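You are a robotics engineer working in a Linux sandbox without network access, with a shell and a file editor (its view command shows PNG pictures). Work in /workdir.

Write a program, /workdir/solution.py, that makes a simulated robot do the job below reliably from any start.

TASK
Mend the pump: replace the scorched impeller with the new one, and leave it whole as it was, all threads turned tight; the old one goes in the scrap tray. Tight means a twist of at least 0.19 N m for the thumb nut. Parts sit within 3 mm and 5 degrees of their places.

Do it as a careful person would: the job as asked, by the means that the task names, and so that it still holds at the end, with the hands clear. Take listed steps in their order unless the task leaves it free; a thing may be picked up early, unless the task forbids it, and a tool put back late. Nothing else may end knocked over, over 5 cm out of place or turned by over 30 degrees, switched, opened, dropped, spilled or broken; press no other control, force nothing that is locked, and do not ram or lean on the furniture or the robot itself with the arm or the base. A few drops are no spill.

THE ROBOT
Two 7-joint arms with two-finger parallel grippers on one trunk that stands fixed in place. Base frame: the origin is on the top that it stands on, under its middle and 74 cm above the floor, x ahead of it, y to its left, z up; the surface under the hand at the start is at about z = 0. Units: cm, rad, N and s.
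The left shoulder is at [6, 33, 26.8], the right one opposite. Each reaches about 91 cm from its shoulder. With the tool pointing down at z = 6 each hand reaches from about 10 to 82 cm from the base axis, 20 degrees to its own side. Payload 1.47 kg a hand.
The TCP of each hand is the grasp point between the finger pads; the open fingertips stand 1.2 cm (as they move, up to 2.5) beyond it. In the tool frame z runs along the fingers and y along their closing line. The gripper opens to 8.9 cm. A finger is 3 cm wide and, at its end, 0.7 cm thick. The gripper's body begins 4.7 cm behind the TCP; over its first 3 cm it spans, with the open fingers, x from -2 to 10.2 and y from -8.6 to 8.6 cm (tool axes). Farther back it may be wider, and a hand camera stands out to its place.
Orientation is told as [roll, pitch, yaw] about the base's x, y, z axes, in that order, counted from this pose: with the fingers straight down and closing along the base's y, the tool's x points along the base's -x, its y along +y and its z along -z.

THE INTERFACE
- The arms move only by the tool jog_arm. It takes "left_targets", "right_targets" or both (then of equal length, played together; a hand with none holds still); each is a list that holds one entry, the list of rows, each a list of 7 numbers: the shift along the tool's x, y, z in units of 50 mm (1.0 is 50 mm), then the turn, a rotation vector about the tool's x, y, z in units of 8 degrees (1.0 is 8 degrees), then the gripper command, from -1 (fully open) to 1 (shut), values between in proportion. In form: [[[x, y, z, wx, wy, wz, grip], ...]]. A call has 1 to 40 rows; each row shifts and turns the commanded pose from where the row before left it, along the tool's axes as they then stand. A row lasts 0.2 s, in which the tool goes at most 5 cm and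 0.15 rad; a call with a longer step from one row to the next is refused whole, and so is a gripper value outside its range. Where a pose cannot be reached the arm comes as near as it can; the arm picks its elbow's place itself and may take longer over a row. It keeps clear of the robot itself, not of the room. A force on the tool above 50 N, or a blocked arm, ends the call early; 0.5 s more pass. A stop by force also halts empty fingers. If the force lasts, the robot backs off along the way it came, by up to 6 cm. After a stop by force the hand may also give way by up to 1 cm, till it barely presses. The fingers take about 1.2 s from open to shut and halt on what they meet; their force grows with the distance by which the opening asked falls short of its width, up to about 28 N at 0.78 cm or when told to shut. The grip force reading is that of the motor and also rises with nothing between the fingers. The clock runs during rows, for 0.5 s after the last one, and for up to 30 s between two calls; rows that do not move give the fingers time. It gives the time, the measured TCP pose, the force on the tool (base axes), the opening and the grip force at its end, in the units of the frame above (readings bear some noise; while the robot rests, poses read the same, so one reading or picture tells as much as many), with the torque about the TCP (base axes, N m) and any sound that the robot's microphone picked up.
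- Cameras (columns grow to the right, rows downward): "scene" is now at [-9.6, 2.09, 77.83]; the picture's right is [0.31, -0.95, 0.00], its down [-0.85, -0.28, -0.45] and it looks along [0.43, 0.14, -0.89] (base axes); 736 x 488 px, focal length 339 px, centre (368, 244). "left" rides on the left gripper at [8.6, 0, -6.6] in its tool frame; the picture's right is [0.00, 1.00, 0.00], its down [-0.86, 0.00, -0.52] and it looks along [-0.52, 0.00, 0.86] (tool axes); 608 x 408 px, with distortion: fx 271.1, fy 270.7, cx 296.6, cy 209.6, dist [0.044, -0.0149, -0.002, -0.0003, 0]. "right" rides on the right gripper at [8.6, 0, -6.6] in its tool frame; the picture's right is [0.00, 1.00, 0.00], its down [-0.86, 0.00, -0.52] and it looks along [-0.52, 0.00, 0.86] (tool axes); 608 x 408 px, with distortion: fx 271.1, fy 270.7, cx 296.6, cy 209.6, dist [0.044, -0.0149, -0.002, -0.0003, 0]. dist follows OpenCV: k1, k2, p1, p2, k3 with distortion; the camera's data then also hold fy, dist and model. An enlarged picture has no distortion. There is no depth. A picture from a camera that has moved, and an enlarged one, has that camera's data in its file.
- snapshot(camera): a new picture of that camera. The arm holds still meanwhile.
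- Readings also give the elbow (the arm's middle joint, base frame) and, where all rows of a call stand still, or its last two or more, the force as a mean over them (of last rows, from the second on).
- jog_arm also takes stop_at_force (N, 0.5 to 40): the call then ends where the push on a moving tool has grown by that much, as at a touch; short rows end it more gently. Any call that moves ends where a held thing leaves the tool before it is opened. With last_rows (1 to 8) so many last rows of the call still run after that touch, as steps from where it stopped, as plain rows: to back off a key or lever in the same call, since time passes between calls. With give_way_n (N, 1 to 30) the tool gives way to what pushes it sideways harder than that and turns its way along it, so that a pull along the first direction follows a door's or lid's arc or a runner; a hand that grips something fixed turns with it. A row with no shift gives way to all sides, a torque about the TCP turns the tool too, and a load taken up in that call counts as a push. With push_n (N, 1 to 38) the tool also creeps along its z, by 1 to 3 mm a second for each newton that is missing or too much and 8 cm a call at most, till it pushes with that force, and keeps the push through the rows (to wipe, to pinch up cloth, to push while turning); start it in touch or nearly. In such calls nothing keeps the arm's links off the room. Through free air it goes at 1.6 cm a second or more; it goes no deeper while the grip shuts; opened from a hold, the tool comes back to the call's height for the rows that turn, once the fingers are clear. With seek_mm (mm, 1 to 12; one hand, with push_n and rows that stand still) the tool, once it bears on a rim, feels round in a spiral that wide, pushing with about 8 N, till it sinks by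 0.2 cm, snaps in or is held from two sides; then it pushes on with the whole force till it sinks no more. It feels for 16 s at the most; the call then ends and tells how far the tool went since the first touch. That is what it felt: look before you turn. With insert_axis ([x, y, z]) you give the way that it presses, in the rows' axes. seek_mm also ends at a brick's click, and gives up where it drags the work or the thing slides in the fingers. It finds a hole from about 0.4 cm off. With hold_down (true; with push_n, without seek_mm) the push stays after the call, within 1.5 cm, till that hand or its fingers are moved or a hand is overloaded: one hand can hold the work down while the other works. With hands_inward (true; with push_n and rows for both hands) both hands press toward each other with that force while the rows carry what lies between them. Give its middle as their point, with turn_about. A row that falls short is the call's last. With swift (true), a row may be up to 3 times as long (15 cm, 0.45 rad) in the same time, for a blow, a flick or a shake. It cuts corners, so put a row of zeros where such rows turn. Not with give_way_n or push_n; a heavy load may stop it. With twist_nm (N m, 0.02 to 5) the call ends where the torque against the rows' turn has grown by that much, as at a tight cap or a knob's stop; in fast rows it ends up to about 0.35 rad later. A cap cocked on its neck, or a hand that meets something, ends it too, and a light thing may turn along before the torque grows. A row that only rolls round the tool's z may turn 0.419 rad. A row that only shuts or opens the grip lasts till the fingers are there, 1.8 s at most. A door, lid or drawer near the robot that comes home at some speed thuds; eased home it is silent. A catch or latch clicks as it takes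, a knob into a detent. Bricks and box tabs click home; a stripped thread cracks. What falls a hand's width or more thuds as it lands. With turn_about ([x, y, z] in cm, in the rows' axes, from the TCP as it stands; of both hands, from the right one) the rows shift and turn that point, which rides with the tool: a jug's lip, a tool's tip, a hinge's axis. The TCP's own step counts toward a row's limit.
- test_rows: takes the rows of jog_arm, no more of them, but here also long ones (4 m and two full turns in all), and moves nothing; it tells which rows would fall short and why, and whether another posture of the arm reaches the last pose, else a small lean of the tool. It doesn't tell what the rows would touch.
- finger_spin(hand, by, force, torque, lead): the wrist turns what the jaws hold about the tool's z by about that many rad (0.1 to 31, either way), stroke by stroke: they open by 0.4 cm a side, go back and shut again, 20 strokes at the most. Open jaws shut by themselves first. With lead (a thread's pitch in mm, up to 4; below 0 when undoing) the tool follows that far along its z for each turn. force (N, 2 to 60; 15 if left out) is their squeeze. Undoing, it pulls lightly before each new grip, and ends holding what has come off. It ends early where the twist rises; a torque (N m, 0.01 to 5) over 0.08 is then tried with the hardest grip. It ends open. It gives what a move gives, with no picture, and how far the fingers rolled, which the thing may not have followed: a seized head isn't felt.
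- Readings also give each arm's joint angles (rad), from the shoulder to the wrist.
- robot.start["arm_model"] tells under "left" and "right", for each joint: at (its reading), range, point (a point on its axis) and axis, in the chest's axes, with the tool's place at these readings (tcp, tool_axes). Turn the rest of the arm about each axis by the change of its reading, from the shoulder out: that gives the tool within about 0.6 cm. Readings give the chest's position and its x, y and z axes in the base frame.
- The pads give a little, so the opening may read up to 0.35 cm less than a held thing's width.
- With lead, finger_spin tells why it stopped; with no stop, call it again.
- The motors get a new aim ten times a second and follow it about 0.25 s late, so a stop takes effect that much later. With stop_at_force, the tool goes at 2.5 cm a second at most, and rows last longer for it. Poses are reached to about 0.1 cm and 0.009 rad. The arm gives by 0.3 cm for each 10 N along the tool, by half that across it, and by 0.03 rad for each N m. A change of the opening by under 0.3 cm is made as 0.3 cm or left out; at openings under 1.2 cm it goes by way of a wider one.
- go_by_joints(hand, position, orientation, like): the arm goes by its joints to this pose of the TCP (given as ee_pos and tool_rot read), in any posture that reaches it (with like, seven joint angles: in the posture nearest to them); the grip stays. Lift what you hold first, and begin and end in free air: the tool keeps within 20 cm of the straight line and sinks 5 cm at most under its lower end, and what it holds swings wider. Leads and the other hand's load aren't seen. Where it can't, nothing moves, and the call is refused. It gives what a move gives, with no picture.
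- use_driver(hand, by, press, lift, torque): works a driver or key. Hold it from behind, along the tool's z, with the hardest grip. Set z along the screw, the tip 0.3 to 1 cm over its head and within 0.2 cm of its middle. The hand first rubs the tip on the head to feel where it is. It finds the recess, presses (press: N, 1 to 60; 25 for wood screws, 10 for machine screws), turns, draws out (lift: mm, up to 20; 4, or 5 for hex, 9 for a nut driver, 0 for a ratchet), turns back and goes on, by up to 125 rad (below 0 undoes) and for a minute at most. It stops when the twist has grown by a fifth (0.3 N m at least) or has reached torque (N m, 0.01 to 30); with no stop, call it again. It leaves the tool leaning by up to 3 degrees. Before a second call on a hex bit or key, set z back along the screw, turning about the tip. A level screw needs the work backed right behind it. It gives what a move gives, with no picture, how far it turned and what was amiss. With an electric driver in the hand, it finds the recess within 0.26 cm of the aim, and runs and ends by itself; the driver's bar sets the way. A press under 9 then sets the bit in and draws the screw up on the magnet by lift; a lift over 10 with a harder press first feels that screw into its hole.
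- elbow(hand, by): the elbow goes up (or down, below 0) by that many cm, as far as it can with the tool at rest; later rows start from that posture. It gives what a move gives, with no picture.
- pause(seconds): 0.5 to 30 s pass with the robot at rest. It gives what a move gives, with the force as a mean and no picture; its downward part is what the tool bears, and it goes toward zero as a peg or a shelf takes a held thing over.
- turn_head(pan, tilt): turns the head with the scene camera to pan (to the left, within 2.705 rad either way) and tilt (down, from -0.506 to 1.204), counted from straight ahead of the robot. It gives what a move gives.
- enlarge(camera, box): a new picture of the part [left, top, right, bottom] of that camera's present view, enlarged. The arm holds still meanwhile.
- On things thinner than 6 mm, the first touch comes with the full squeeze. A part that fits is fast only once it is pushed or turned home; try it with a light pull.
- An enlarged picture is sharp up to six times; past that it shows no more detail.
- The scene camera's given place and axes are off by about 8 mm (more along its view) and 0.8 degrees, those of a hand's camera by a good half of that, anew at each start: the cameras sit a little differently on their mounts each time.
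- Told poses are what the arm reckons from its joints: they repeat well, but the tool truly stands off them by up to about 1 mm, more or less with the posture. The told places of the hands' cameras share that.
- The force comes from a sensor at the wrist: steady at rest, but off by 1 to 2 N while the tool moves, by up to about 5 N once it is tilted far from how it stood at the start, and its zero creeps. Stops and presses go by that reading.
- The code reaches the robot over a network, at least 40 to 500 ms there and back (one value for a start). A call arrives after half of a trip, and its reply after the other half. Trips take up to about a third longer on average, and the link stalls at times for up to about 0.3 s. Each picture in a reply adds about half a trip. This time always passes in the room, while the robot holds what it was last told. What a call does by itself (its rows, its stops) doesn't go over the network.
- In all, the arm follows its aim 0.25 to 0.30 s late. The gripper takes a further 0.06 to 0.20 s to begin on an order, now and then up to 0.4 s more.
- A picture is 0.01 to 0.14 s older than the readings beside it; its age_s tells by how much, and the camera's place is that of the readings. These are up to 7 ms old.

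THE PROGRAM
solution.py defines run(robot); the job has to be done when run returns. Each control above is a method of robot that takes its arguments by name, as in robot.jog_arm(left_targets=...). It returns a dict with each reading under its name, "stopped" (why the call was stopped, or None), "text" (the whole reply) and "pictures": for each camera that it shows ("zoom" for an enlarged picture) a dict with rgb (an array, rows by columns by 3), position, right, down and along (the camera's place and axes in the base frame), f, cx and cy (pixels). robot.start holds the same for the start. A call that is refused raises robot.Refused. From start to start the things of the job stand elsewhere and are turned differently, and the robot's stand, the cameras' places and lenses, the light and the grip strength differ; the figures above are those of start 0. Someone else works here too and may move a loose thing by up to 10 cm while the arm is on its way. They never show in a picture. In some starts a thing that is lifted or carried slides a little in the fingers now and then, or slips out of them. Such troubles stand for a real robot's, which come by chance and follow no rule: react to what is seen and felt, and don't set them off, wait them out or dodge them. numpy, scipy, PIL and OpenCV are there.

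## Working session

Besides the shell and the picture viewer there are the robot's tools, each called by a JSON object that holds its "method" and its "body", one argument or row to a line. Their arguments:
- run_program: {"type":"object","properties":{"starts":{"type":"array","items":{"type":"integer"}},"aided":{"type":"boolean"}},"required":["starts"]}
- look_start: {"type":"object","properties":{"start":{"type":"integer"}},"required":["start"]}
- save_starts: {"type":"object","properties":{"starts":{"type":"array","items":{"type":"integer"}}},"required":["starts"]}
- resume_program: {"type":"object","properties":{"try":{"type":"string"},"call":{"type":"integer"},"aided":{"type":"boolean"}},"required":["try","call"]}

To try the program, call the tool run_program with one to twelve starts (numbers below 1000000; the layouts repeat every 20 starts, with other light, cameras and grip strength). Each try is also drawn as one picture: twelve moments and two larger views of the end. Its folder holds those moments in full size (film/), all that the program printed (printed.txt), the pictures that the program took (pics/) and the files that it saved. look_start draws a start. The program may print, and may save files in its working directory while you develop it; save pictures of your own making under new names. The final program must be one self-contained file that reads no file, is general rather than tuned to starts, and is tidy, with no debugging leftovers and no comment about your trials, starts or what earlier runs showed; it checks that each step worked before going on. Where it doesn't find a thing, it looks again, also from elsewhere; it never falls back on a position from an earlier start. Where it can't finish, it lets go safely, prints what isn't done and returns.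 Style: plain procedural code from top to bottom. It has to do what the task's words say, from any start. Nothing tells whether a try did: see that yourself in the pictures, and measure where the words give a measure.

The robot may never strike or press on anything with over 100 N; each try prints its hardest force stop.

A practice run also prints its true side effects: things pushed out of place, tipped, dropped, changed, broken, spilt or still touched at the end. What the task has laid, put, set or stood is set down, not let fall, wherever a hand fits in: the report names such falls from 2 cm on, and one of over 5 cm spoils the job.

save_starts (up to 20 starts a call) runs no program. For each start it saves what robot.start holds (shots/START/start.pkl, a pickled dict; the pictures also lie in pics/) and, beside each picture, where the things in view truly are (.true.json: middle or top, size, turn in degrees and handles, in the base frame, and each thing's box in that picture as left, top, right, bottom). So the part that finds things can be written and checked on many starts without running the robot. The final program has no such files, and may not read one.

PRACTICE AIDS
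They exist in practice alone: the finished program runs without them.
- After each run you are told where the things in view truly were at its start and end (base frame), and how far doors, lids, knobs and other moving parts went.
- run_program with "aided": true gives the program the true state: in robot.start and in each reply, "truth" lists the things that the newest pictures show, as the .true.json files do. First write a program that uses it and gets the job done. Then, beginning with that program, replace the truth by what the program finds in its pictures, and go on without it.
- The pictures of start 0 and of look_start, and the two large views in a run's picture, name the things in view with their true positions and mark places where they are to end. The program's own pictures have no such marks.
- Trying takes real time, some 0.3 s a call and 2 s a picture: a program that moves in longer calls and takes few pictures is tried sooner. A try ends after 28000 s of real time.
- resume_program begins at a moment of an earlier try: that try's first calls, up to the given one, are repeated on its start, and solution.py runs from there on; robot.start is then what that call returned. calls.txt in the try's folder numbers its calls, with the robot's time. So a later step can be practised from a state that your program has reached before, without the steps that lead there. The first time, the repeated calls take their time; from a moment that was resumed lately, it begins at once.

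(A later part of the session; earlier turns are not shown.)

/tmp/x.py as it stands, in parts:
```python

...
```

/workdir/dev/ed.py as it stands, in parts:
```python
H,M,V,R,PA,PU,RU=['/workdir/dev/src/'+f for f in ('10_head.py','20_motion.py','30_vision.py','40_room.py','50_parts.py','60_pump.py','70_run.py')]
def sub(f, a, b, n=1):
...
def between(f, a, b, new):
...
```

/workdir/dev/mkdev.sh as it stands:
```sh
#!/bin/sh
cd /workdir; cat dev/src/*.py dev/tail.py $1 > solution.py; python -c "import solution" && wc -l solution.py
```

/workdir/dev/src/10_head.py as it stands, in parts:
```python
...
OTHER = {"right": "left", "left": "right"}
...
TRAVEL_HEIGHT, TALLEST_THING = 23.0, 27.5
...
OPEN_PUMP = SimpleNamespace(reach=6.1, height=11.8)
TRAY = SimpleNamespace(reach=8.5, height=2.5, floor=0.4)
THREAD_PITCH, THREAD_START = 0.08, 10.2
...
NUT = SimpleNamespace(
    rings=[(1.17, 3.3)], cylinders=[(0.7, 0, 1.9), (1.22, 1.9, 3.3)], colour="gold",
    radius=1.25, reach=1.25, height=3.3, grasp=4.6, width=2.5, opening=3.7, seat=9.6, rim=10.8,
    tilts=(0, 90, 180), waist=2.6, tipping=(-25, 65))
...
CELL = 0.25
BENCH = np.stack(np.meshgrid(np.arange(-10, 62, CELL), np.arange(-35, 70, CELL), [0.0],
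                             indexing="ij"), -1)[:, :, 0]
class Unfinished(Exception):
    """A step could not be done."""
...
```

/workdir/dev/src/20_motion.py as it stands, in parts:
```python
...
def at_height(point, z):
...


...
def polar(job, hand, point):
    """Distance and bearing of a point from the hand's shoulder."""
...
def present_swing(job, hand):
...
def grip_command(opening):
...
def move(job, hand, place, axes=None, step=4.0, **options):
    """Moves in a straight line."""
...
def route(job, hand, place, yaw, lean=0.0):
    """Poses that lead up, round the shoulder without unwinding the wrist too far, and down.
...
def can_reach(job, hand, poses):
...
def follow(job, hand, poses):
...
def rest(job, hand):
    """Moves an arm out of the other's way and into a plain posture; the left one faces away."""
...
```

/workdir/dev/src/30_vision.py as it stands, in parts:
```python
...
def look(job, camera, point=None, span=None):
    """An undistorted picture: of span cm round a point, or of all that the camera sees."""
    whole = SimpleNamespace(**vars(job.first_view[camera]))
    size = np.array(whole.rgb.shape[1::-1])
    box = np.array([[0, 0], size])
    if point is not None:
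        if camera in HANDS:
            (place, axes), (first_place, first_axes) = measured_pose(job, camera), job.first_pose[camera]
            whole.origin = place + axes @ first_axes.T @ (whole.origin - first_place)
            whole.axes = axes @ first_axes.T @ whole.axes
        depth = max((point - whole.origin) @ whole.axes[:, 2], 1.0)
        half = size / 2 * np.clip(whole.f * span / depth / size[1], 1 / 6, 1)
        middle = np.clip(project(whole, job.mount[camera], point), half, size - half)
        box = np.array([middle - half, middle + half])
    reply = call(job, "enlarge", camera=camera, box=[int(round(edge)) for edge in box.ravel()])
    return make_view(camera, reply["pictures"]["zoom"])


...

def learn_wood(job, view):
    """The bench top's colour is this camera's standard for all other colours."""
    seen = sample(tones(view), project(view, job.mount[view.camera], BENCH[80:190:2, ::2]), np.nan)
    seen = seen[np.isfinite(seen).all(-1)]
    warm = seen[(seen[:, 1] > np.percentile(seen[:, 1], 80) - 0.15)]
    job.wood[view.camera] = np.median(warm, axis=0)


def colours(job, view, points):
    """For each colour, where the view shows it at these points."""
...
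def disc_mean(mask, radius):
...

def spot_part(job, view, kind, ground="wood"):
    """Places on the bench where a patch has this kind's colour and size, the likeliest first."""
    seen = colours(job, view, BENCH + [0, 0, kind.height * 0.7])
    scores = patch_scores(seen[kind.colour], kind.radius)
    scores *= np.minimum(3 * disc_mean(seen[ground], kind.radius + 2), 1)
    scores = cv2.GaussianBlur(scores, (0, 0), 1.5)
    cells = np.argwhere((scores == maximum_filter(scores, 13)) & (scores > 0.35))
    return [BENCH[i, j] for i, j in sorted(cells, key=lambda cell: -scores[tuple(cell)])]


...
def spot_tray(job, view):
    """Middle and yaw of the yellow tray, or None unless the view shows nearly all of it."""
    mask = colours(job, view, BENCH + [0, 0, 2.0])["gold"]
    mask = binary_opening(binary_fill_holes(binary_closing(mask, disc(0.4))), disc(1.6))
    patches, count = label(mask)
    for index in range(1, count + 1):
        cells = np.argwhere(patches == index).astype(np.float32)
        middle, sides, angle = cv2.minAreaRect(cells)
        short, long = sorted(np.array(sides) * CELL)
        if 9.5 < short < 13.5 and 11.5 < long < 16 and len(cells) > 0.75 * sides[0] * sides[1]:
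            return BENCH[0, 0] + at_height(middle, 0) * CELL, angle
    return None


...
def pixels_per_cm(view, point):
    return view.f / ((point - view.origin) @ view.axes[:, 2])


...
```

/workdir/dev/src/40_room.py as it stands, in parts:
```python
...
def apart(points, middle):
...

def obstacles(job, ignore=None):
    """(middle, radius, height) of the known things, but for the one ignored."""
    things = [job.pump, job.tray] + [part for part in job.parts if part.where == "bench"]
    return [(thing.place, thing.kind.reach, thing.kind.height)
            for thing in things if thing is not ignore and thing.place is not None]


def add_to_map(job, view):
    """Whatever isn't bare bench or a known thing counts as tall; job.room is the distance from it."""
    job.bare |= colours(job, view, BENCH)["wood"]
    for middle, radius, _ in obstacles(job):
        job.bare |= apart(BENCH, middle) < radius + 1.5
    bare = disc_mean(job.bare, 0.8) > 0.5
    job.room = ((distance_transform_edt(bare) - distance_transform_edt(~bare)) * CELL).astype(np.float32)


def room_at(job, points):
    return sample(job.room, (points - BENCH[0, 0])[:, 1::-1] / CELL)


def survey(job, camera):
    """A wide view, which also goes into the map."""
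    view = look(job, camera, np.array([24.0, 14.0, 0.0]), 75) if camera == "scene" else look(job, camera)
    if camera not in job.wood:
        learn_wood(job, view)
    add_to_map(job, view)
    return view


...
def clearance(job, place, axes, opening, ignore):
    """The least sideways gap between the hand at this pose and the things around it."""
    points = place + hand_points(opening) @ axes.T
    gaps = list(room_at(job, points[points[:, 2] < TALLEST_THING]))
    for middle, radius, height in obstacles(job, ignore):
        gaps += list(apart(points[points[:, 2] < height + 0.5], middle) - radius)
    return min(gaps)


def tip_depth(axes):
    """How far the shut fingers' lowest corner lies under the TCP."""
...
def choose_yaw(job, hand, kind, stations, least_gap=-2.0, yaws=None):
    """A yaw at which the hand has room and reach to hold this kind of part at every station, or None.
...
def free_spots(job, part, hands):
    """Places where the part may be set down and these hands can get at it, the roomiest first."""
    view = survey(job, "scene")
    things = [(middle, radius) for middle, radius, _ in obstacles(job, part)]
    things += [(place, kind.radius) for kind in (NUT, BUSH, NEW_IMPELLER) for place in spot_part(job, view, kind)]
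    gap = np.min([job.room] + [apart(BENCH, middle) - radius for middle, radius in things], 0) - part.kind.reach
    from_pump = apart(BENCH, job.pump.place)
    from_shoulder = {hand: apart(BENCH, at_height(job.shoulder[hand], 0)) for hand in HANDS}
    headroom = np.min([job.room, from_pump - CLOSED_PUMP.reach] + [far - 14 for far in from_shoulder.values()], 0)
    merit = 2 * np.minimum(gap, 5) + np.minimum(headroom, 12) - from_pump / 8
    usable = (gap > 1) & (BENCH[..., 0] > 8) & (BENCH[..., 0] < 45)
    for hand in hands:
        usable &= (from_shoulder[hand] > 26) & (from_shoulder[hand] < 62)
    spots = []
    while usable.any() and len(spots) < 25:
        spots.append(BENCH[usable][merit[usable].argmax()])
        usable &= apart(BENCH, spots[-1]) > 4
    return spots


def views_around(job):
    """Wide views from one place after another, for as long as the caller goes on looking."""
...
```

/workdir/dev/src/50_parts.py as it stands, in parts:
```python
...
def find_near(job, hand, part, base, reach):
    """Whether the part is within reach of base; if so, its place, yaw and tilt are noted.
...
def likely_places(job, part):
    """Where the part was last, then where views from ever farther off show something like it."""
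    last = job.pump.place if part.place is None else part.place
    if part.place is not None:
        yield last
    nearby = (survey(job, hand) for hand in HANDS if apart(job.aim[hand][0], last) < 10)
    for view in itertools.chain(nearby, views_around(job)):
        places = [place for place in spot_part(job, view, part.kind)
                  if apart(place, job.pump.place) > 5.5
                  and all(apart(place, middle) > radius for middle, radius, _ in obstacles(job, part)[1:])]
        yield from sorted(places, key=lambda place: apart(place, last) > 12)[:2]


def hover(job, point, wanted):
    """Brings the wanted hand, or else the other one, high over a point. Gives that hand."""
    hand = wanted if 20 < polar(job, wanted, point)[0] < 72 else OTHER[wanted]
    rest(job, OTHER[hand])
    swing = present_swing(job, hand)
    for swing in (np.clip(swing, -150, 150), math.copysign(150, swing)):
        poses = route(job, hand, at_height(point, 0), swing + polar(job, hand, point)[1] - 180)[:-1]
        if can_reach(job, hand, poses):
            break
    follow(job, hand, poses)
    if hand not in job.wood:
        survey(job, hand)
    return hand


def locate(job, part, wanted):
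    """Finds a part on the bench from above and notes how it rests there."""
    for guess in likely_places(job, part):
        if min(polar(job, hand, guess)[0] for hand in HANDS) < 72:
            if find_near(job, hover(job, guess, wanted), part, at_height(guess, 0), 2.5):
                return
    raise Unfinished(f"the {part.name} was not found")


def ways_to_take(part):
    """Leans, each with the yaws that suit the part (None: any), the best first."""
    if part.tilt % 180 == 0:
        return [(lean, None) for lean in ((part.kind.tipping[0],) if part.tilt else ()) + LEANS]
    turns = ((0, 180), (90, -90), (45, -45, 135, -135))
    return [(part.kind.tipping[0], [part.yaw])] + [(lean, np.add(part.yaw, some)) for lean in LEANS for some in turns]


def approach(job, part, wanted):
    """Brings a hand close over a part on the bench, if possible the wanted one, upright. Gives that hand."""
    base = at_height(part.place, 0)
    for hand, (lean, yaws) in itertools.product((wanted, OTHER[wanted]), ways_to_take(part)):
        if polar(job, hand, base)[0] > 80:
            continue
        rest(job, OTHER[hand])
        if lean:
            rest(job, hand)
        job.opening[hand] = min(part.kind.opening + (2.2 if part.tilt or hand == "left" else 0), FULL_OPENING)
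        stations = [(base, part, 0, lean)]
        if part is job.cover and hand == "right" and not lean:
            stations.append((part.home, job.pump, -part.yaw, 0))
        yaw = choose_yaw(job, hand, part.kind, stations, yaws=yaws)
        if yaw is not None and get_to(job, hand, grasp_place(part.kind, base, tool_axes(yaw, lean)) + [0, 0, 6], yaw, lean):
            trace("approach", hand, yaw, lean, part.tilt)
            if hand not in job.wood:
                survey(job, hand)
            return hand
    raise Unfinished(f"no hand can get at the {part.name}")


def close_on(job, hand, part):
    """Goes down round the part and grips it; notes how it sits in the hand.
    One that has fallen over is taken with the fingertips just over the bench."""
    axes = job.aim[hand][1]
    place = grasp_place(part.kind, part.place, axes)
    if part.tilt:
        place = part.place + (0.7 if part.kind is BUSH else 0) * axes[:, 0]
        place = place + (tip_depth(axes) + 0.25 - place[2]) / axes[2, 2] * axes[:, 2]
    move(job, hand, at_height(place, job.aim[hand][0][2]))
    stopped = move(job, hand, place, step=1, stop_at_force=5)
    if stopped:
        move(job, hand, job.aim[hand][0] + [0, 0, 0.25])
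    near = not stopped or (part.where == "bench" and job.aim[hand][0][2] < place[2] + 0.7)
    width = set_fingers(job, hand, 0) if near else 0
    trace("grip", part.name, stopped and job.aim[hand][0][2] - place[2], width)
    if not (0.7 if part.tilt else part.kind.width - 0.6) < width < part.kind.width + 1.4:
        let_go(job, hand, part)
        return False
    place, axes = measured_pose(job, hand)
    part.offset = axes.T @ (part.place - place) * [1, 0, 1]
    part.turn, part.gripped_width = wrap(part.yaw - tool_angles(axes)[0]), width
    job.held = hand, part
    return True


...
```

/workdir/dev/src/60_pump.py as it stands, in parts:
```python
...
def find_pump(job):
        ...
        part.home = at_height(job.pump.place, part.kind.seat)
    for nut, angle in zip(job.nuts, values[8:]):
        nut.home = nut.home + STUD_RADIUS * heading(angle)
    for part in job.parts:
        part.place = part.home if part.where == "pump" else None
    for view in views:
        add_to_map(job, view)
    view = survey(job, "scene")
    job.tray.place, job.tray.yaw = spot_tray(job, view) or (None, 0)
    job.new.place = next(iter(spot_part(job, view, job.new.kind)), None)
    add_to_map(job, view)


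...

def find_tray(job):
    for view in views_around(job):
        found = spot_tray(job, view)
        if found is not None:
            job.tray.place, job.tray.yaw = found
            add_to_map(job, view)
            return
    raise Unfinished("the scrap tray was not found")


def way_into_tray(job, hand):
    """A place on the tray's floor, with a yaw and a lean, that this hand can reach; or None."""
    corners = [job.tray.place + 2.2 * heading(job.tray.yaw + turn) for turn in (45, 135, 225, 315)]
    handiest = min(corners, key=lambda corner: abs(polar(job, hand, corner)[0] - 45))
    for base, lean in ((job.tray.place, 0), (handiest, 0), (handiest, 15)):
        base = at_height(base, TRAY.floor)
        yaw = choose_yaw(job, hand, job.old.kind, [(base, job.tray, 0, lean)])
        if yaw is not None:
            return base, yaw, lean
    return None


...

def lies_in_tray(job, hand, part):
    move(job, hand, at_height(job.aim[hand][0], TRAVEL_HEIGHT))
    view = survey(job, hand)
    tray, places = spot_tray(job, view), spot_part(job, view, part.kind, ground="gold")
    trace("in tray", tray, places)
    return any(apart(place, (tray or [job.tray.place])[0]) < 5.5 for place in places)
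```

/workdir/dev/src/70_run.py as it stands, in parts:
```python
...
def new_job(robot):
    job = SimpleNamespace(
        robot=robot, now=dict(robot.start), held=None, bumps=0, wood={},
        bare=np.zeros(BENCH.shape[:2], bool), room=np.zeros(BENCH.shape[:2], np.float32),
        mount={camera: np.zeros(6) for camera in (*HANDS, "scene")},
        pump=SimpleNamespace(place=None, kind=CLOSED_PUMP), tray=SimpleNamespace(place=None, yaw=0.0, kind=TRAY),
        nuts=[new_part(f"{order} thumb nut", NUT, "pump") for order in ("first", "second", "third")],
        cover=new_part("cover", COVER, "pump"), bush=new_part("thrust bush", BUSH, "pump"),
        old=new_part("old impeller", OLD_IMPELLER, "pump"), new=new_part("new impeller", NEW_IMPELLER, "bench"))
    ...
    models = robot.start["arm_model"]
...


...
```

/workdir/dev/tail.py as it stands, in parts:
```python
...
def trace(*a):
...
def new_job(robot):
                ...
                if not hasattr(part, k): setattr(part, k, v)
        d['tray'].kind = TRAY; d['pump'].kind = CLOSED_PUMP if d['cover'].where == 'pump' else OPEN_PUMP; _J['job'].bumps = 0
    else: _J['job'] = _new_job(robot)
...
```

```bash
cd /workdir/dev; cp -r src src_v37; cat ed.py; cat > /tmp/e.py <<'E'
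from ed import *
sub(H,"TRAY = SimpleNamespace(reach=8.5, height=2.5, floor=0.4)","TRAY = SimpleNamespace(half_sides=np.array([6.5, 5.5]), height=2.5, floor=0.4)")
sub(V,'''def spot_part(job, view, kind, ground="wood"):
    """Places on the bench where a patch has this kind's colour and size, the likeliest first."""''','''def spot_part(job, view, kind):
    """Places on the bench or in the tray where a patch has this kind's colour and size, the likeliest first."""''')
sub(V,'disc_mean(seen[ground], kind.radius + 2)','disc_mean(seen["wood"] | seen["gold"], kind.radius + 2)')
sub(V,'''"""Middle and yaw of the yellow tray, or None unless the view shows nearly all of it."""''','''"""The yellow tray's middle and the yaw of its long side, or None unless the view shows nearly all of it."""''')
sub(V,"at_height(middle, 0) * CELL, angle\n","at_height(middle, 0) * CELL, angle + 90 * (sides[1] > sides[0])\n")
sub(V,"return view.f / ((point - view.origin) @ view.axes[:, 2])","return view.f / max((point - view.origin) @ view.axes[:, 2], 1.0)")
sub(V,'''        depth = max((point - whole.origin) @ whole.axes[:, 2], 1.0)
        half = size / 2 * np.clip(whole.f * span / depth / size[1], 1 / 6, 1)''','''        half = size / 2 * np.clip(span * pixels_per_cm(whole, point) / size[1], 1 / 6, 1)''')
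between(R,"def obstacles","def add_to_map",'''def obstacles(job, ignore=None):
    """(middle, radius, height) of the pump and the parts on the bench, but for the one ignored."""
    things = [job.pump] + [part for part in job.parts if part.where == "bench"]
    return [(thing.place, thing.kind.reach, thing.kind.height)
            for thing in things if thing is not ignore and thing.place is not None]


def outside_tray(job, points):
    """How far outside the tray's walls points lie; below zero for those inside."""
    if job.tray.place is None:
        return np.full(np.shape(points)[:-1], math.inf)
    local = (points - job.tray.place) @ Rotation.from_euler("z", job.tray.yaw, degrees=True).as_matrix()
    return (np.abs(local[..., :2]) - TRAY.half_sides).max(-1)


def on_floor(job, point):
    return at_height(point, TRAY.floor if outside_tray(job, point) < 0 else 0)


''')
sub(R,'''    job.bare |= colours(job, view, BENCH)["wood"]
''','''    job.bare |= colours(job, view, BENCH)["wood"] | (outside_tray(job, BENCH) < 2.5)
''')
sub(R,'''    for middle, radius, height in obstacles(job, ignore):
        gaps +=''','''    walls = outside_tray(job, points[points[:, 2] < TRAY.height + 0.3])
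    gaps += list(walls - 1 if outside_tray(job, place) > 0 else -walls - 1)
    for middle, radius, height in obstacles(job, ignore):
        gaps +=''')
sub(R,'''    gap = np.min([job.room] + [apart(BENCH, middle) - radius for middle, radius in things], 0) - part.kind.reach
''','''    gaps = [job.room, outside_tray(job, BENCH) - 1] + [apart(BENCH, middle) - radius for middle, radius in things]
    gap = np.min(gaps, 0) - part.kind.reach
''')
sub(PA,'''        places = [place for place in spot_part(job, view, part.kind)
                  if apart(place, job.pump.place) > 5.5
''','''        job.tray.place, job.tray.yaw = spot_tray(job, view) or (job.tray.place, job.tray.yaw)
        places = [place for place in spot_part(job, view, part.kind)
                  if apart(place, job.pump.place) > 5.5
''')
between(PA,"def hover(","def ways_to_take",'''def hover(job, point, wanted):
    """Brings the wanted hand, or else the other one, high over a point. Gives that hand, or None."""
    for hand in (wanted, OTHER[wanted]):
        distance, bearing = polar(job, hand, point)
        if not 20 < distance < 72:
            continue
        rest(job, OTHER[hand])
        swing = present_swing(job, hand)
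        for swing in (np.clip(swing, -150, 150), math.copysign(150, swing)):
            poses = route(job, hand, at_height(point, 0), swing + bearing - 180)[:-1]
            if can_reach(job, hand, poses):
                break
        follow(job, hand, poses)
        if hand not in job.wood:
            survey(job, hand)
        if apart(job.aim[hand][0], point) < 6:
            return hand
    return None


def locate(job, part, wanted):
    """Finds a part on the bench from above and notes how it rests there."""
    for guess in likely_places(job, part):
        hand = hover(job, guess, wanted)
        if hand and find_near(job, hand, part, on_floor(job, guess), 2.5):
            return
    raise Unfinished(f"the {part.name} was not found")


''')
sub(PA,"    base = at_height(part.place, 0)\n","    base = on_floor(job, part.place)\n")
sub(PA,"place = place + (tip_depth(axes) + 0.25 - place[2]) / axes[2, 2] * axes[:, 2]","place = place + (on_floor(job, place)[2] + tip_depth(axes) + 0.25 - place[2]) / axes[2, 2] * axes[:, 2]")
sub(PU,'''        base = at_height(base, TRAY.floor)
        yaw = choose_yaw(job, hand, job.old.kind, [(base, job.tray, 0, lean)])''','''        base = on_floor(job, base)
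        yaw = choose_yaw(job, hand, job.old.kind, [(base, job.old, 0, lean)])''')
between(PU,"def lies_in_tray",None,'''def lies_in_tray(job, hand, part):
    move(job, hand, at_height(job.aim[hand][0], TRAVEL_HEIGHT))
    view = survey(job, hand)
    job.tray.place, job.tray.yaw = spot_tray(job, view) or (job.tray.place, job.tray.yaw)
    return any(outside_tray(job, place) < -1 for place in spot_part(job, view, part.kind))


''') if False else None
s=open(PU).read(); i=s.index("def lies_in_tray")
open(PU,'w').write(s[:i]+'''def lies_in_tray(job, hand, part):
    move(job, hand, at_height(job.aim[hand][0], TRAVEL_HEIGHT))
    return any(outside_tray(job, place) < -1 for place in spot_part(job, survey(job, hand), part.kind))


''')
sub(PA,'''        job.tray.place, job.tray.yaw = spot_tray(job, view) or (job.tray.place, job.tray.yaw)
''','')
sub(R,'''        learn_wood(job, view)
    add_to_map(job, view)''','''        learn_wood(job, view)
    job.tray.place, job.tray.yaw = spot_tray(job, view) or (job.tray.place, job.tray.yaw)
    add_to_map(job, view)''')
sub(R,'"""A wide view, which also goes into the map."""','"""A wide view, which also goes into the map and tells where the tray is now."""')
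sub(PU,'''    job.tray.place, job.tray.yaw = spot_tray(job, view) or (None, 0)
''','')
between(PU,"def find_tray","def way_into_tray",'''def find_tray(job):
    job.tray.place = None
    if not any(job.tray.place is not None for _ in views_around(job)):
        raise Unfinished("the scrap tray was not found")


''')
sub(RU,"tray=SimpleNamespace(place=None, yaw=0.0, kind=TRAY)","tray=SimpleNamespace(place=None, yaw=0.0)")
E
python /tmp/e.py; grep -n "job.tray\b[^.]" src/*.py; grep -n "TRAY\." src/*.py
```

```text
H,M,V,R,PA,PU,RU=['/workdir/dev/src/'+f for f in ('10_head.py','20_motion.py','30_vision.py','40_room.py','50_parts.py','60_pump.py','70_run.py')]
def sub(f, a, b, n=1):
    s=open(f).read()
    assert s.count(a)==n, (f, a, s.count(a))
    open(f,'w').write(s.replace(a,b))
def between(f, a, b, new):
    s=open(f).read(); i=s.index(a); j=s.index(b,i+1) if b else len(s)
    open(f,'w').write(s[:i]+new+s[j:])
src/40_room.py:9:    things = [job.pump, job.tray] + [part for part in job.parts if part.where == "bench"]
src/60_pump.py:359:        yaw = choose_yaw(job, hand, job.old.kind, [(base, job.tray, 0, lean)])
src/60_pump.py:358:        base = at_height(base, TRAY.floor)Traceback (most recent call last):
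  File "/tmp/e.py", line 1, in <module>
    from ed import *
ModuleNotFoundError: No module named 'ed'
```

```bash
cd /workdir/dev; PYTHONPATH=. python /tmp/e.py; grep -n "job.tray\b[^.]" src/*.py; sed -i "s/d\['tray'\].kind = TRAY; //" tail.py
cat > stress.py <<'E'
# ---- stress test: lets parts go in mid-carry
import random
_jog = jog
_ST = {}
def jog(job, hand, rows, **o):
    if job.held and job.held[0] == hand and not o:
        part = job.held[1]
        rng = _ST.setdefault('rng', random.Random(int(job.first_view['scene'].origin[0] * 1000) + SEED))
        key = 'nut' if part.kind is NUT else part.name.split()[-1]
        if _ST.get(part.name, 0) < MAXDROP and not part.tilt:
            for k, row in enumerate(rows):
                if rng.random() < np.linalg.norm(row[:3]) * 5 / STRESS[key]:
                    _ST[part.name] = _ST.get(part.name, 0) + 1
                    k = max(k - 1, 0)
                    job.opening[hand] = min(part.gripped_width + 1.2, 8.9)
                    g = grip_command(job.opening[hand])
                    _jog(job, hand, rows[:k] + [r[:6] + [g] for r in rows[k:k + 3]])
                    trace('INJECT', part.name)
                    raise Slipped
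    return _jog(job, hand, rows, **o)
E
cat > /tmp/s.py <<'E'
SEED=1; MAXDROP=2; STRESS={'nut':250,'cover':50,'bush':50,'impeller':50}
E
cat stress.py /tmp/s.py > /tmp/x.py; ./mkdev.sh /tmp/x.py
```

```text
1466 solution.py
```

{"method": "run_program", "body": {
  "starts": [400,401,402,403,404,405,406,407,408,409,410,411]
}}

```text
start 400: the program ran to its end; ended at 1915 s after 1050 calls; force stops 1, the hardest at 50 N; side effects: none; picture: runs/038_start400/film.png
truly, at the start (base frame, cm): new impeller middle [24.5, 10.9, 1.8], turned -118.0 degrees; pump cover middle [19.6, 2.6, 11.4], turned -90.0 degrees; thumb nut middle [23.7, 3.0, 11.3], turned -90.0 degrees; thumb nut middle [16.3, 7.7, 11.3], turned -90.0 degrees; thumb nut middle [15.5, -1.3, 11.3], turned -90.0 degrees; scrap top [25.6, 27.5, 0.4], turned -99.0 degrees; pump leaflet middle [51.0, 6.3, 13.3], turned -81.0 degrees; scrap tray middle [25.6, 27.5, 1.3], turned -99.0 degrees; copper elbow middle [36.5, 50.0, 1.4], turned 130.0 degrees; masking tape middle [56.0, 42.0, 1.3], turned -65.0 degrees
truly, at the end (base frame, cm): new impeller middle [24.5, 10.9, 1.8], turned -118.0 degrees; pump cover middle [19.6, 2.6, 11.4], turned -90.0 degrees; thumb nut middle [23.7, 3.0, 11.3], turned -90.0 degrees; thumb nut middle [31.0, -11.8, 1.7], turned -9.0 degrees; thumb nut middle [16.4, 0.4, 12.3], turned -49.0 degrees; scrap top [23.8, 26.5, 0.4], turned -94.0 degrees; tool box lid middle [55.4, -46.0, 16.7], turned to -0.0 degrees (shut 0.0, open 105.0); tool box middle [55.5, -46.0, 6.2], turned -88.0 degrees; chiller plate middle [25.5, -51.4, 1.5], turned 0.0 degrees
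truly, parts that move: tool box lid turns from 0 (shut) to 105 (open) degrees: -0 at the start, -0 to -0 on the way, -0 at the end
The second thumb nut has slipped out of the hand.
Stopped: the second thumb nut was not found. Not done: take off the second thumb nut; take off the third thumb nut; take off the cover; take off the thrust bush

start 401: the program ran to its end; ended at 761 s after 535 calls; force stops 0; side effects: none; picture: runs/038_start401/film.png
truly, at the start (base frame, cm): new impeller middle [15.2, 11.1, 1.8], turned 125.0 degrees; pump cover middle [24.6, 7.6, 11.4], turned -90.0 degrees; thumb nut middle [28.7, 8.0, 11.3], turned -90.0 degrees; thumb nut middle [21.3, 12.7, 11.3], turned -90.0 degrees; thumb nut middle [20.5, 3.7, 11.3], turned -90.0 degrees; scrap top [32.5, 25.7, 0.4], turned 125.0 degrees; copper elbow middle [41.5, 55.0, 1.4], turned 130.0 degrees; pump leaflet middle [62.5, 5.7, 13.3], turned -89.0 degrees; masking tape middle [61.0, 47.0, 1.3], turned -65.0 degrees; scrap tray middle [32.5, 25.7, 1.3], turned 125.0 degrees
truly, at the end (base frame, cm): pump cover middle [24.6, 7.6, 11.4], turned -90.0 degrees; thumb nut middle [35.3, -7.1, 1.7], turned 10.0 degrees; thumb nut middle [19.7, 3.5, 1.6], turned -137.0 degrees; thumb nut middle [41.7, 1.9, 1.7], turned -71.0 degrees; scorched impeller middle [32.6, 25.9, 2.2], turned -17.0 degrees; scrap top [32.5, 25.7, 0.4], turned 125.0 degrees; tool box lid middle [60.4, -41.0, 16.7], turned to -0.0 degrees (shut 0.0, open 105.0); tool box middle [60.5, -41.0, 6.2], turned -88.0 degrees; chiller plate middle [30.5, -46.4, 1.5], turned 0.0 degrees; chiller plate middle [30.5, -54.6, 1.5], turned 0.0 degrees
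truly, parts that move: tool box lid turns from 0 (shut) to 105 (open) degrees: -0 at the start, -0 to -0 on the way, -0 at the end
The cover has slipped out of the hand.
The new impeller has slipped out of the hand.
The new impeller has slipped out of the hand.
The thrust bush has slipped out of the hand.
The thrust bush has slipped out of the hand.
The cover has slipped out of the hand.
The first thumb nut has slipped out of the hand.
The first thumb nut has slipped out of the hand.
Stopped: no hand can get at the first thumb nut. Not done: run the first thumb nut down; run the second thumb nut down; run the third thumb nut down; tighten th

start 402: the program ran to its end; ended at 1582 s after 938 calls; force stops 0; side effects: none; picture: runs/038_start402/film.png
truly, at the start (base frame, cm): new impeller middle [18.8, -7.3, 1.8], turned -146.0 degrees; thrust bush middle [28.5, 8.0, 10.8], turned -90.0 degrees; pump cover middle [29.6, 7.6, 11.4], turned -90.0 degrees; thumb nut middle [33.7, 8.0, 11.3], turned -90.0 degrees; thumb nut middle [26.3, 12.7, 11.3], turned -90.0 degrees; thumb nut middle [25.5, 3.7, 11.3], turned -90.0 degrees; scrap top [29.0, 26.5, 0.4], turned -86.0 degrees; scrap tray middle [29.0, 26.5, 1.3], turned -86.0 degrees; copper elbow middle [46.5, 55.0, 1.4], turned 130.0 degrees; pump leaflet middle [63.7, 11.9, 13.3], turned -94.0 degrees
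truly, at the end (base frame, cm): pump cover middle [29.6, 7.5, 11.4], turned -90.0 degrees; thumb nut middle [33.7, 8.0, 11.3], turned -119.0 degrees; thumb nut middle [26.3, 12.7, 11.3], turned 82.0 degrees; thumb nut middle [25.5, 3.7, 11.3], turned -137.0 degrees; scorched impeller middle [28.8, 26.0, 2.2], turned -68.0 degrees; scrap top [29.0, 26.5, 0.4], turned -86.0 degrees; tool box lid middle [65.4, -41.0, 16.7], turned to -0.0 degrees (shut 0.0, open 105.0); chiller plate middle [35.5, -46.4, 1.5], turned 0.0 degrees; tool box middle [65.5, -41.0, 6.2], turned -88.0 degrees; chiller plate middle [35.5, -54.6, 1.5], turned 0.0 degrees
truly, parts that move: tool box lid turns from 0 (shut) to 105 (open) degrees: -0 at the start, -0 to -0 on the way, -0 at the end
The first thumb nut has slipped out of the hand.
The new impeller has slipped out of the hand.
The new impeller has slipped out of the hand.
The thrust bush has slipped out of the hand.
The thrust bush has slipped out of the hand.
The cover has slipped out of the hand.
The cover has slipped out of the hand.
The third thumb nut has slipped out of the hand.
The pump is mended and the old impeller lies in the scrap tray.

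start 403: the program ran to its end; ended at 1070 s after 501 calls; force stops 0; side effects: none; picture: runs/038_start403/film.png
truly, at the start (base frame, cm): new impeller middle [12.8, -3.8, 1.8], turned -109.0 degrees; thrust bush middle [28.5, 8.0, 10.8], turned -90.0 degrees; pump cover middle [29.6, 7.6, 11.4], turned -90.0 degrees; thumb nut middle [33.7, 8.0, 11.3], turned -90.0 degrees; thumb nut middle [26.3, 12.7, 11.3], turned -90.0 degrees; thumb nut middle [25.5, 3.7, 11.3], turned -90.0 degrees; scorched impeller middle [28.5, 8.0, 8.4], turned -90.0 degrees; scrap top [20.7, 33.6, 0.4], turned -105.0 degrees; pump leaflet middle [54.4, 4.0, 13.3], turned -95.0 degrees; copper elbow middle [46.5, 55.0, 1.4], turned 130.0 degrees
truly, at the end (base frame, cm): new impeller middle [7.4, -23.6, 1.8], turned -51.0 degrees; thrust bush middle [17.9, -9.7, 0.5], turned -97.0 degrees; pump cover middle [10.9, 14.8, 2.4], turned -90.0 degrees; thumb nut middle [28.2, -17.5, 1.7], turned 3.0 degrees; thumb nut middle [24.1, -10.8, 1.7], turned 12.0 degrees; thumb nut middle [31.9, -10.8, 1.7], turned 5.0 degrees; scorched impeller middle [21.2, 33.6, 2.2], turned 106.0 degrees; scrap top [20.7, 33.6, 0.4], turned -105.0 degrees; tool box lid middle [65.4, -41.0, 16.7], turned to -0.0 degrees (shut 0.0, open 105.0); chiller plate middle [35.5, -46.4, 1.5], turned 0.0 degrees; tool box middle [65.5, -41.0, 6.2], turned -88.0 degrees; chiller plate middle [35.5, -54.6, 1.5], turned 0.0 degrees
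truly, parts that move: tool box lid turns from 0 (shut) to 105 (open) degrees: -0 at the start, -0 to -0 on the way, -0 at the end
The cover has slipped out of the hand.
The cover has slipped out of the hand.
The thrust bush has slipped out of the hand.
The new impeller has slipped out of the hand.
The new impeller has slipped out of the hand.
Stopped: the new impeller was not found. Not done: fit the new impeller; fit the thrust bush; fit the cover; run the first thumb nut down; run the second thumb

start 404: the program ran to its end; ended at 209 s after 148 calls; force stops 0; side effects: none; picture: runs/038_start404/film.png
truly, at the start (base frame, cm): new impeller middle [23.8, 3.8, 1.8], turned 110.0 degrees; pump cover middle [24.6, 22.6, 11.4], turned -90.0 degrees; thumb nut middle [28.7, 23.0, 11.3], turned -90.0 degrees; thumb nut middle [21.3, 27.7, 11.3], turned -90.0 degrees; thumb nut middle [20.5, 18.7, 11.3], turned -90.0 degrees; pump leaflet middle [48.8, 25.9, 13.3], turned -84.0 degrees; copper elbow middle [41.5, 70.0, 1.4], turned 130.0 degrees; scrap tray middle [22.1, 46.8, 1.3], turned -115.0 degrees; tool box lid middle [60.4, -26.0, 16.7], turned to -0.0 degrees (shut 0.0, open 105.0); masking tape middle [61.0, 62.0, 1.3], turned -65.0 degrees
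truly, at the end (base frame, cm): new impeller middle [23.8, 3.8, 1.8], turned 110.0 degrees; pump cover middle [24.6, 22.6, 11.4], turned -90.0 degrees; thumb nut middle [28.7, 23.0, 11.3], turned -90.0 degrees; thumb nut middle [21.3, 27.7, 11.9], turned 106.0 degrees; thumb nut middle [20.5, 18.7, 11.3], turned -90.0 degrees; tool box lid middle [60.4, -26.0, 16.7], turned to -0.0 degrees (shut 0.0, open 105.0); chiller plate middle [30.5, -31.4, 1.5], turned 0.0 degrees; chiller plate middle [30.5, -39.6, 1.5], turned 0.0 degrees; tool box middle [60.5, -26.0, 6.2], turned -88.0 degrees; plate rest middle [30.5, -43.7, 0.6], turned -90.0 degrees
truly, parts that move: tool box lid turns from 0 (shut) to 105 (open) degrees: -0 at the start, -0 to -0 on the way, -0 at the end
The first thumb nut has slipped out of the hand.
Stopped: no hand can get at the first thumb nut. Not done: take off the first thumb nut; take off the second thumb nut; take off the third thumb nut; take off t

start 405: the program ran to its end; ended at 630 s after 443 calls; force stops 0; side effects: none; picture: runs/038_start405/film.png
truly, at the start (base frame, cm): new impeller middle [35.5, -6.3, 1.8], turned -60.0 degrees; pump cover middle [24.6, 22.6, 11.4], turned -90.0 degrees; thumb nut middle [28.7, 23.0, 11.3], turned -90.0 degrees; thumb nut middle [21.3, 27.7, 11.3], turned -90.0 degrees; thumb nut middle [20.5, 18.7, 11.3], turned -90.0 degrees; pump leaflet middle [55.1, 20.0, 13.3], turned -104.0 degrees; scrap tray middle [21.6, 48.6, 1.3], turned -108.0 degrees; tool box lid middle [60.4, -26.0, 16.7], turned to -0.0 degrees (shut 0.0, open 105.0); copper elbow middle [41.5, 70.0, 1.4], turned 130.0 degrees
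truly, at the end (base frame, cm): new impeller middle [35.5, -6.3, 1.8], turned -60.0 degrees; thrust bush middle [23.5, 23.0, 10.8], turned -90.0 degrees; pump cover middle [21.3, 16.0, 2.7], turned -65.0 degrees; thumb nut middle [29.7, 0.7, 1.7], turned 18.0 degrees; thumb nut middle [22.5, 3.7, 1.7], turned 93.0 degrees; thumb nut middle [15.5, 5.6, 1.7], turned 108.0 degrees; scorched impeller middle [23.5, 23.0, 8.4], turned -90.0 degrees; tool box lid middle [60.4, -26.0, 16.7], turned to -0.0 degrees (shut 0.0, open 105.0); chiller plate middle [30.5, -31.4, 1.5], turned 0.0 degrees; chiller plate middle [30.5, -39.6, 1.5], turned 0.0 degrees; tool box middle [60.5, -26.0, 6.2], turned -88.0 degrees; plate rest middle [30.5, -43.7, 0.6], turned -90.0 degrees
truly, parts that move: tool box lid turns from 0 (shut) to 105 (open) degrees: -0 at the start, -0 to -0 on the way, -0 at the end
The second thumb nut has slipped out of the hand.
The cover has slipped out of the hand.
Stopped: the cover could not be picked up. Not done: take off the cover; take off the thrust bush; lay the old impeller in the scrap tray; fit the new impeller;

start 406: the program ran to its end; ended at 726 s after 359 calls; force stops 0; side effects: none; picture: runs/038_start406/film.png
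truly, at the start (base frame, cm): new impeller middle [16.3, -11.7, 1.8], turned -115.0 degrees; pump cover middle [24.6, 2.5, 11.4], turned -90.0 degrees; thumb nut middle [28.7, 3.0, 11.3], turned -90.0 degrees; thumb nut middle [21.3, 7.7, 11.3], turned -90.0 degrees; thumb nut middle [20.5, -1.3, 11.3], turned -90.0 degrees; scrap top [19.0, 17.6, 0.4], turned -8.0 degrees; pump leaflet middle [55.3, 5.9, 13.3], turned -107.0 degrees; scrap tray middle [19.0, 17.6, 1.3], turned -8.0 degrees; copper elbow middle [41.5, 50.0, 1.4], turned 130.0 degrees
truly, at the end (base frame, cm): new impeller middle [16.3, -11.7, 1.8], turned -115.0 degrees; pump cover middle [25.2, 2.2, 13.2], turned -88.0 degrees; thumb nut middle [33.4, -20.7, 1.7], turned -9.0 degrees; thumb nut middle [27.3, -15.9, 1.7], turned 149.0 degrees; thumb nut middle [35.3, 18.4, 1.7], turned -13.0 degrees; scorched impeller middle [23.5, 3.0, 8.4], turned -90.0 degrees; scrap top [19.0, 17.6, 0.4], turned -8.0 degrees; tool box lid middle [60.4, -46.0, 16.7], turned to -0.0 degrees (shut 0.0, open 105.0); tool box middle [60.5, -46.0, 6.2], turned -88.0 degrees; chiller plate middle [30.5, -51.4, 1.5], turned 0.0 degrees
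truly, parts that move: tool box lid turns from 0 (shut) to 105 (open) degrees: -0 at the start, -0 to -0 on the way, -0 at the end
The first thumb nut has slipped out of the hand.
The cover has slipped out of the hand.
Stopped: the cover was not found. Not done: take off the cover; take off the thrust bush; lay the old impeller in the scrap tray; fit the new impeller; fit the

start 407: the program ran to its end; ended at 1286 s after 706 calls; force stops 0; side effects: none; picture: runs/038_start407/film.png
truly, at the start (base frame, cm): new impeller middle [21.8, -9.5, 1.8], turned 154.0 degrees; pump cover middle [19.6, 2.6, 11.4], turned -90.0 degrees; thumb nut middle [23.7, 3.0, 11.3], turned -90.0 degrees; thumb nut middle [16.3, 7.7, 11.3], turned -90.0 degrees; thumb nut middle [15.5, -1.3, 11.3], turned -90.0 degrees; scrap top [31.3, 30.8, 0.4], turned -83.0 degrees; pump leaflet middle [54.1, 1.3, 13.3], turned -91.0 degrees; copper elbow middle [36.5, 50.0, 1.4], turned 130.0 degrees; scrap tray middle [31.3, 30.8, 1.3], turned -83.0 degrees; masking tape middle [56.0, 42.0, 1.3], turned -65.0 degrees
truly, at the end (base frame, cm): pump cover middle [19.6, 2.6, 11.4], turned -90.0 degrees; thumb nut middle [23.7, 3.0, 11.3], turned -27.0 degrees; thumb nut middle [16.3, 7.7, 11.3], turned 134.0 degrees; thumb nut middle [15.5, -1.3, 11.3], turned -134.0 degrees; scorched impeller middle [31.1, 30.7, 2.2], turned -62.0 degrees; scrap top [31.3, 30.8, 0.4], turned -83.0 degrees; tool box lid middle [55.4, -46.0, 16.7], turned to -0.0 degrees (shut 0.0, open 105.0); tool box middle [55.5, -46.0, 6.2], turned -88.0 degrees; chiller plate middle [25.5, -51.4, 1.5], turned 0.0 degrees
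truly, parts that move: tool box lid turns from 0 (shut) to 105 (open) degrees: -0 at the start, -0 to -0 on the way, -0 at the end
The new impeller has slipped out of the hand.
The new impeller has slipped out of the hand.
The thrust bush has slipped out of the hand.
The cover has slipped out of the hand.
The cover has slipped out of the hand.
The pump is mended and the old impeller lies in the scrap tray.

start 408: the program ran to its end; ended at 468 s after 262 calls; force stops 0; side effects: none; picture: runs/038_start408/film.png
truly, at the start (base frame, cm): new impeller middle [22.1, -0.4, 1.8], turned 117.0 degrees; pump cover middle [24.6, 12.5, 11.4], turned -90.0 degrees; thumb nut middle [28.7, 13.0, 11.3], turned -90.0 degrees; thumb nut middle [21.3, 17.7, 11.3], turned -90.0 degrees; thumb nut middle [20.5, 8.7, 11.3], turned -90.0 degrees; scrap top [28.7, 29.5, 0.4], turned -159.0 degrees; pump leaflet middle [52.9, 16.9, 13.3], turned -104.0 degrees; copper elbow middle [41.5, 60.0, 1.4], turned 130.0 degrees; scrap tray middle [28.7, 29.5, 1.3], turned -159.0 degrees; masking tape middle [61.0, 52.0, 1.3], turned -65.0 degrees
truly, at the end (base frame, cm): new impeller middle [22.1, -0.4, 1.8], turned 117.0 degrees; thrust bush middle [23.5, 13.0, 10.8], turned -51.0 degrees; pump cover middle [28.5, 5.4, 2.1], turned -148.0 degrees; thumb nut middle [22.5, -8.6, 1.7], turned 151.0 degrees; thumb nut middle [29.7, -6.3, 1.7], turned 3.0 degrees; thumb nut middle [15.5, -6.2, 1.7], turned 176.0 degrees; scorched impeller middle [23.5, 13.0, 8.4], turned -91.0 degrees; scrap top [28.7, 29.5, 0.4], turned -159.0 degrees; tool box lid middle [60.4, -36.0, 16.7], turned to -0.0 degrees (shut 0.0, open 105.0); tool box middle [60.5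, -36.0, 6.2], turned -88.0 degrees; chiller plate middle [30.5, -41.4, 1.5], turned 0.0 degrees; chiller plate middle [30.5, -49.6, 1.5], turned 0.0 degrees; plate rest middle [30.5, -53.7, 0.6], turned -90.0 degrees
truly, parts that move: tool box lid turns from 0 (shut) to 105 (open) degrees: -0 at the start, -0 to -0 on the way, -0 at the end
The second thumb nut has slipped out of the hand.
The third thumb nut has slipped out of the hand.
The cover has slipped out of the hand.
Stopped: it found no way there; nothing moved. Not done: take off the cover; take off the thrust bush; lay the old impeller in the scrap tray; fit the new impel

start 409: the program ran to its end; ended at 910 s after 537 calls; force stops 0; side effects: wp worn on the floor; wp worn was dropped, not set down; wp cover was dropped, not set down; picture: runs/038_start409/film.png
truly, at the start (base frame, cm): new impeller middle [36.7, -4.7, 1.8], turned 89.0 degrees; thrust bush middle [28.5, 8.0, 10.8], turned -90.0 degrees; pump cover middle [29.6, 7.5, 11.4], turned -90.0 degrees; thumb nut middle [33.7, 8.0, 11.3], turned -90.0 degrees; thumb nut middle [26.3, 12.7, 11.3], turned -90.0 degrees; thumb nut middle [25.5, 3.7, 11.3], turned -90.0 degrees; scorched impeller middle [28.5, 8.0, 8.4], turned -90.0 degrees; scrap top [33.3, 43.9, 0.4], turned -96.0 degrees; scrap tray middle [33.3, 43.9, 1.3], turned -96.0 degrees; pump leaflet middle [54.1, 12.3, 13.3], turned -91.0 degrees; copper elbow middle [46.5, 55.0, 1.4], turned 130.0 degrees; masking tape middle [66.0, 47.0, 1.3], turned -65.0 degrees
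truly, at the end (base frame, cm): new impeller middle [36.3, -5.6, 1.8], turned 96.0 degrees; thrust bush middle [40.4, -17.8, 0.5], turned 128.0 degrees; pump cover middle [32.0, -30.2, 2.4], turned -150.0 degrees; thumb nut middle [34.1, -13.8, 1.7], turned -3.0 degrees; thumb nut middle [16.3, -7.0, 1.7], turned -177.0 degrees; thumb nut middle [26.6, -11.2, 1.7], turned 0.0 degrees; scrap top [41.4, 18.9, 0.4], turned 172.0 degrees; tool box lid middle [65.4, -41.0, 16.7], turned to -0.0 degrees (shut 0.0, open 105.0); chiller plate middle [35.5, -46.4, 1.5], turned 0.0 degrees; tool box middle [65.5, -41.0, 6.2], turned -88.0 degrees; chiller plate middle [35.5, -54.6, 1.5], turned 0.0 degrees
truly, parts that move: tool box lid turns from 0 (shut) to 105 (open) degrees: -0 at the start, -0 to -0 on the way, -0 at the end
The first thumb nut has slipped out of the hand.
The second thumb nut has slipped out of the hand.
The cover has slipped out of the hand.
The cover has slipped out of the hand.
The thrust bush has slipped out of the hand.
The thrust bush has slipped out of the hand.
The old impeller has slipped out of the hand.
The old impeller has slipped out of the hand.
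The old impeller has slipped out of the hand.
Stopped: the old impeller was not found. Not done: lay the old impeller in the scrap tray; fit the new impeller; fit the thrust bush; fit the cover; run the fir

start 410: the program ran to its end; ended at 803 s after 432 calls; force stops 0; side effects: none; picture: runs/038_start410/film.png
truly, at the start (base frame, cm): new impeller middle [21.2, 1.6, 1.8], turned -164.0 degrees; pump cover middle [24.6, 12.5, 11.4], turned -90.0 degrees; thumb nut middle [28.7, 13.0, 11.3], turned -90.0 degrees; thumb nut middle [21.3, 17.7, 11.3], turned -90.0 degrees; thumb nut middle [20.5, 8.7, 11.3], turned -90.0 degrees; scrap top [25.1, 47.3, 0.4], turned -125.0 degrees; pump leaflet middle [49.1, 11.1, 13.3], turned -101.0 degrees; scrap tray middle [25.1, 47.3, 1.3], turned -125.0 degrees; copper elbow middle [41.5, 60.0, 1.4], turned 130.0 degrees
truly, at the end (base frame, cm): new impeller middle [21.2, 1.6, 1.8], turned -164.0 degrees; thrust bush middle [22.9, 2.1, 4.2], turned -77.0 degrees; pump cover middle [37.1, -23.0, 2.4], turned -142.0 degrees; thumb nut middle [25.1, -14.4, 1.7], turned 62.0 degrees; thumb nut middle [16.2, -5.3, 1.7], turned 24.0 degrees; thumb nut middle [24.2, -6.8, 1.7], turned 8.0 degrees; scorched impeller middle [23.5, 13.0, 8.4], turned -90.0 degrees; scrap top [25.1, 47.3, 0.4], turned -125.0 degrees; tool box lid middle [60.4, -36.0, 16.7], turned to -0.0 degrees (shut 0.0, open 105.0); tool box middle [60.5, -36.0, 6.2], turned -88.0 degrees; chiller plate middle [30.5, -41.4, 1.5], turned 0.0 degrees; chiller plate middle [30.5, -49.6, 1.5], turned 0.0 degrees; plate rest middle [30.5, -53.7, 0.6], turned -90.0 degrees
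truly, parts that move: tool box lid turns from 0 (shut) to 105 (open) degrees: -0 at the start, -0 to -0 on the way, -0 at the end
The third thumb nut has slipped out of the hand.
The third thumb nut has slipped out of the hand.
The thrust bush has slipped out of the hand.
Stopped: no hand can get at the thrust bush. Not done: take off the thrust bush; lay the old impeller in the scrap tray; fit the new impeller; fit the thrust bu

start 411: the program ran to its end; ended at 1648 s after 933 calls; force stops 1, the hardest at 55 N; side effects: wp nut2 was dropped, not set down; wp nut1 was dropped, not set down; wp cover was dropped, not set down; wp worn was dropped, not set down; picture: runs/038_start411/film.png
truly, at the start (base frame, cm): new impeller middle [33.7, 2.8, 1.8], turned 134.0 degrees; pump cover middle [19.6, 7.6, 11.4], turned -90.0 degrees; thumb nut middle [23.7, 8.0, 11.3], turned -90.0 degrees; thumb nut middle [16.3, 12.7, 11.3], turned -90.0 degrees; thumb nut middle [15.5, 3.7, 11.3], turned -90.0 degrees; scrap top [29.7, 38.4, 0.4], turned -88.0 degrees; pump leaflet middle [51.9, 12.0, 13.3], turned -91.0 degrees; scrap tray middle [29.7, 38.4, 1.3], turned -88.0 degrees; copper elbow middle [36.5, 55.0, 1.4], turned 130.0 degrees; masking tape middle [56.0, 47.0, 1.3], turned -65.0 degrees
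truly, at the end (base frame, cm): new impeller middle [18.5, 8.0, 8.4], turned -109.0 degrees; pump cover middle [19.5, 7.5, 11.4], turned -90.0 degrees; thumb nut middle [23.7, 8.0, 11.3], turned 13.0 degrees; thumb nut middle [16.3, 12.7, 11.3], turned 139.0 degrees; thumb nut middle [15.5, 3.7, 11.3], turned -121.0 degrees; scorched impeller middle [30.1, 44.1, 2.2], turned 49.0 degrees; scrap top [29.7, 43.9, 0.4], turned -110.0 degrees; tool box lid middle [55.5, -41.3, 16.7], turned to -0.0 degrees (shut 0.0, open 105.0); tool box middle [55.6, -41.3, 6.2], turned -88.0 degrees; chiller plate middle [25.5, -46.4, 1.5], turned 0.0 degrees
truly, parts that move: tool box lid turns from 0 (shut) to 105 (open) degrees: -0 at the start, -0 to -0 on the way, -0 at the end
The third thumb nut has slipped out of the hand.
The cover has slipped out of the hand.
The cover has slipped out of the hand.
The old impeller has slipped out of the hand.
The old impeller has slipped out of the hand.
The new impeller has slipped out of the hand.
The new impeller has slipped out of the hand.
The thrust bush has slipped out of the hand.
The thrust bush has slipped out of the hand.
The first thumb nut has slipped out of the hand.
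The pump is mended and the old impeller lies in the scrap tray.
```

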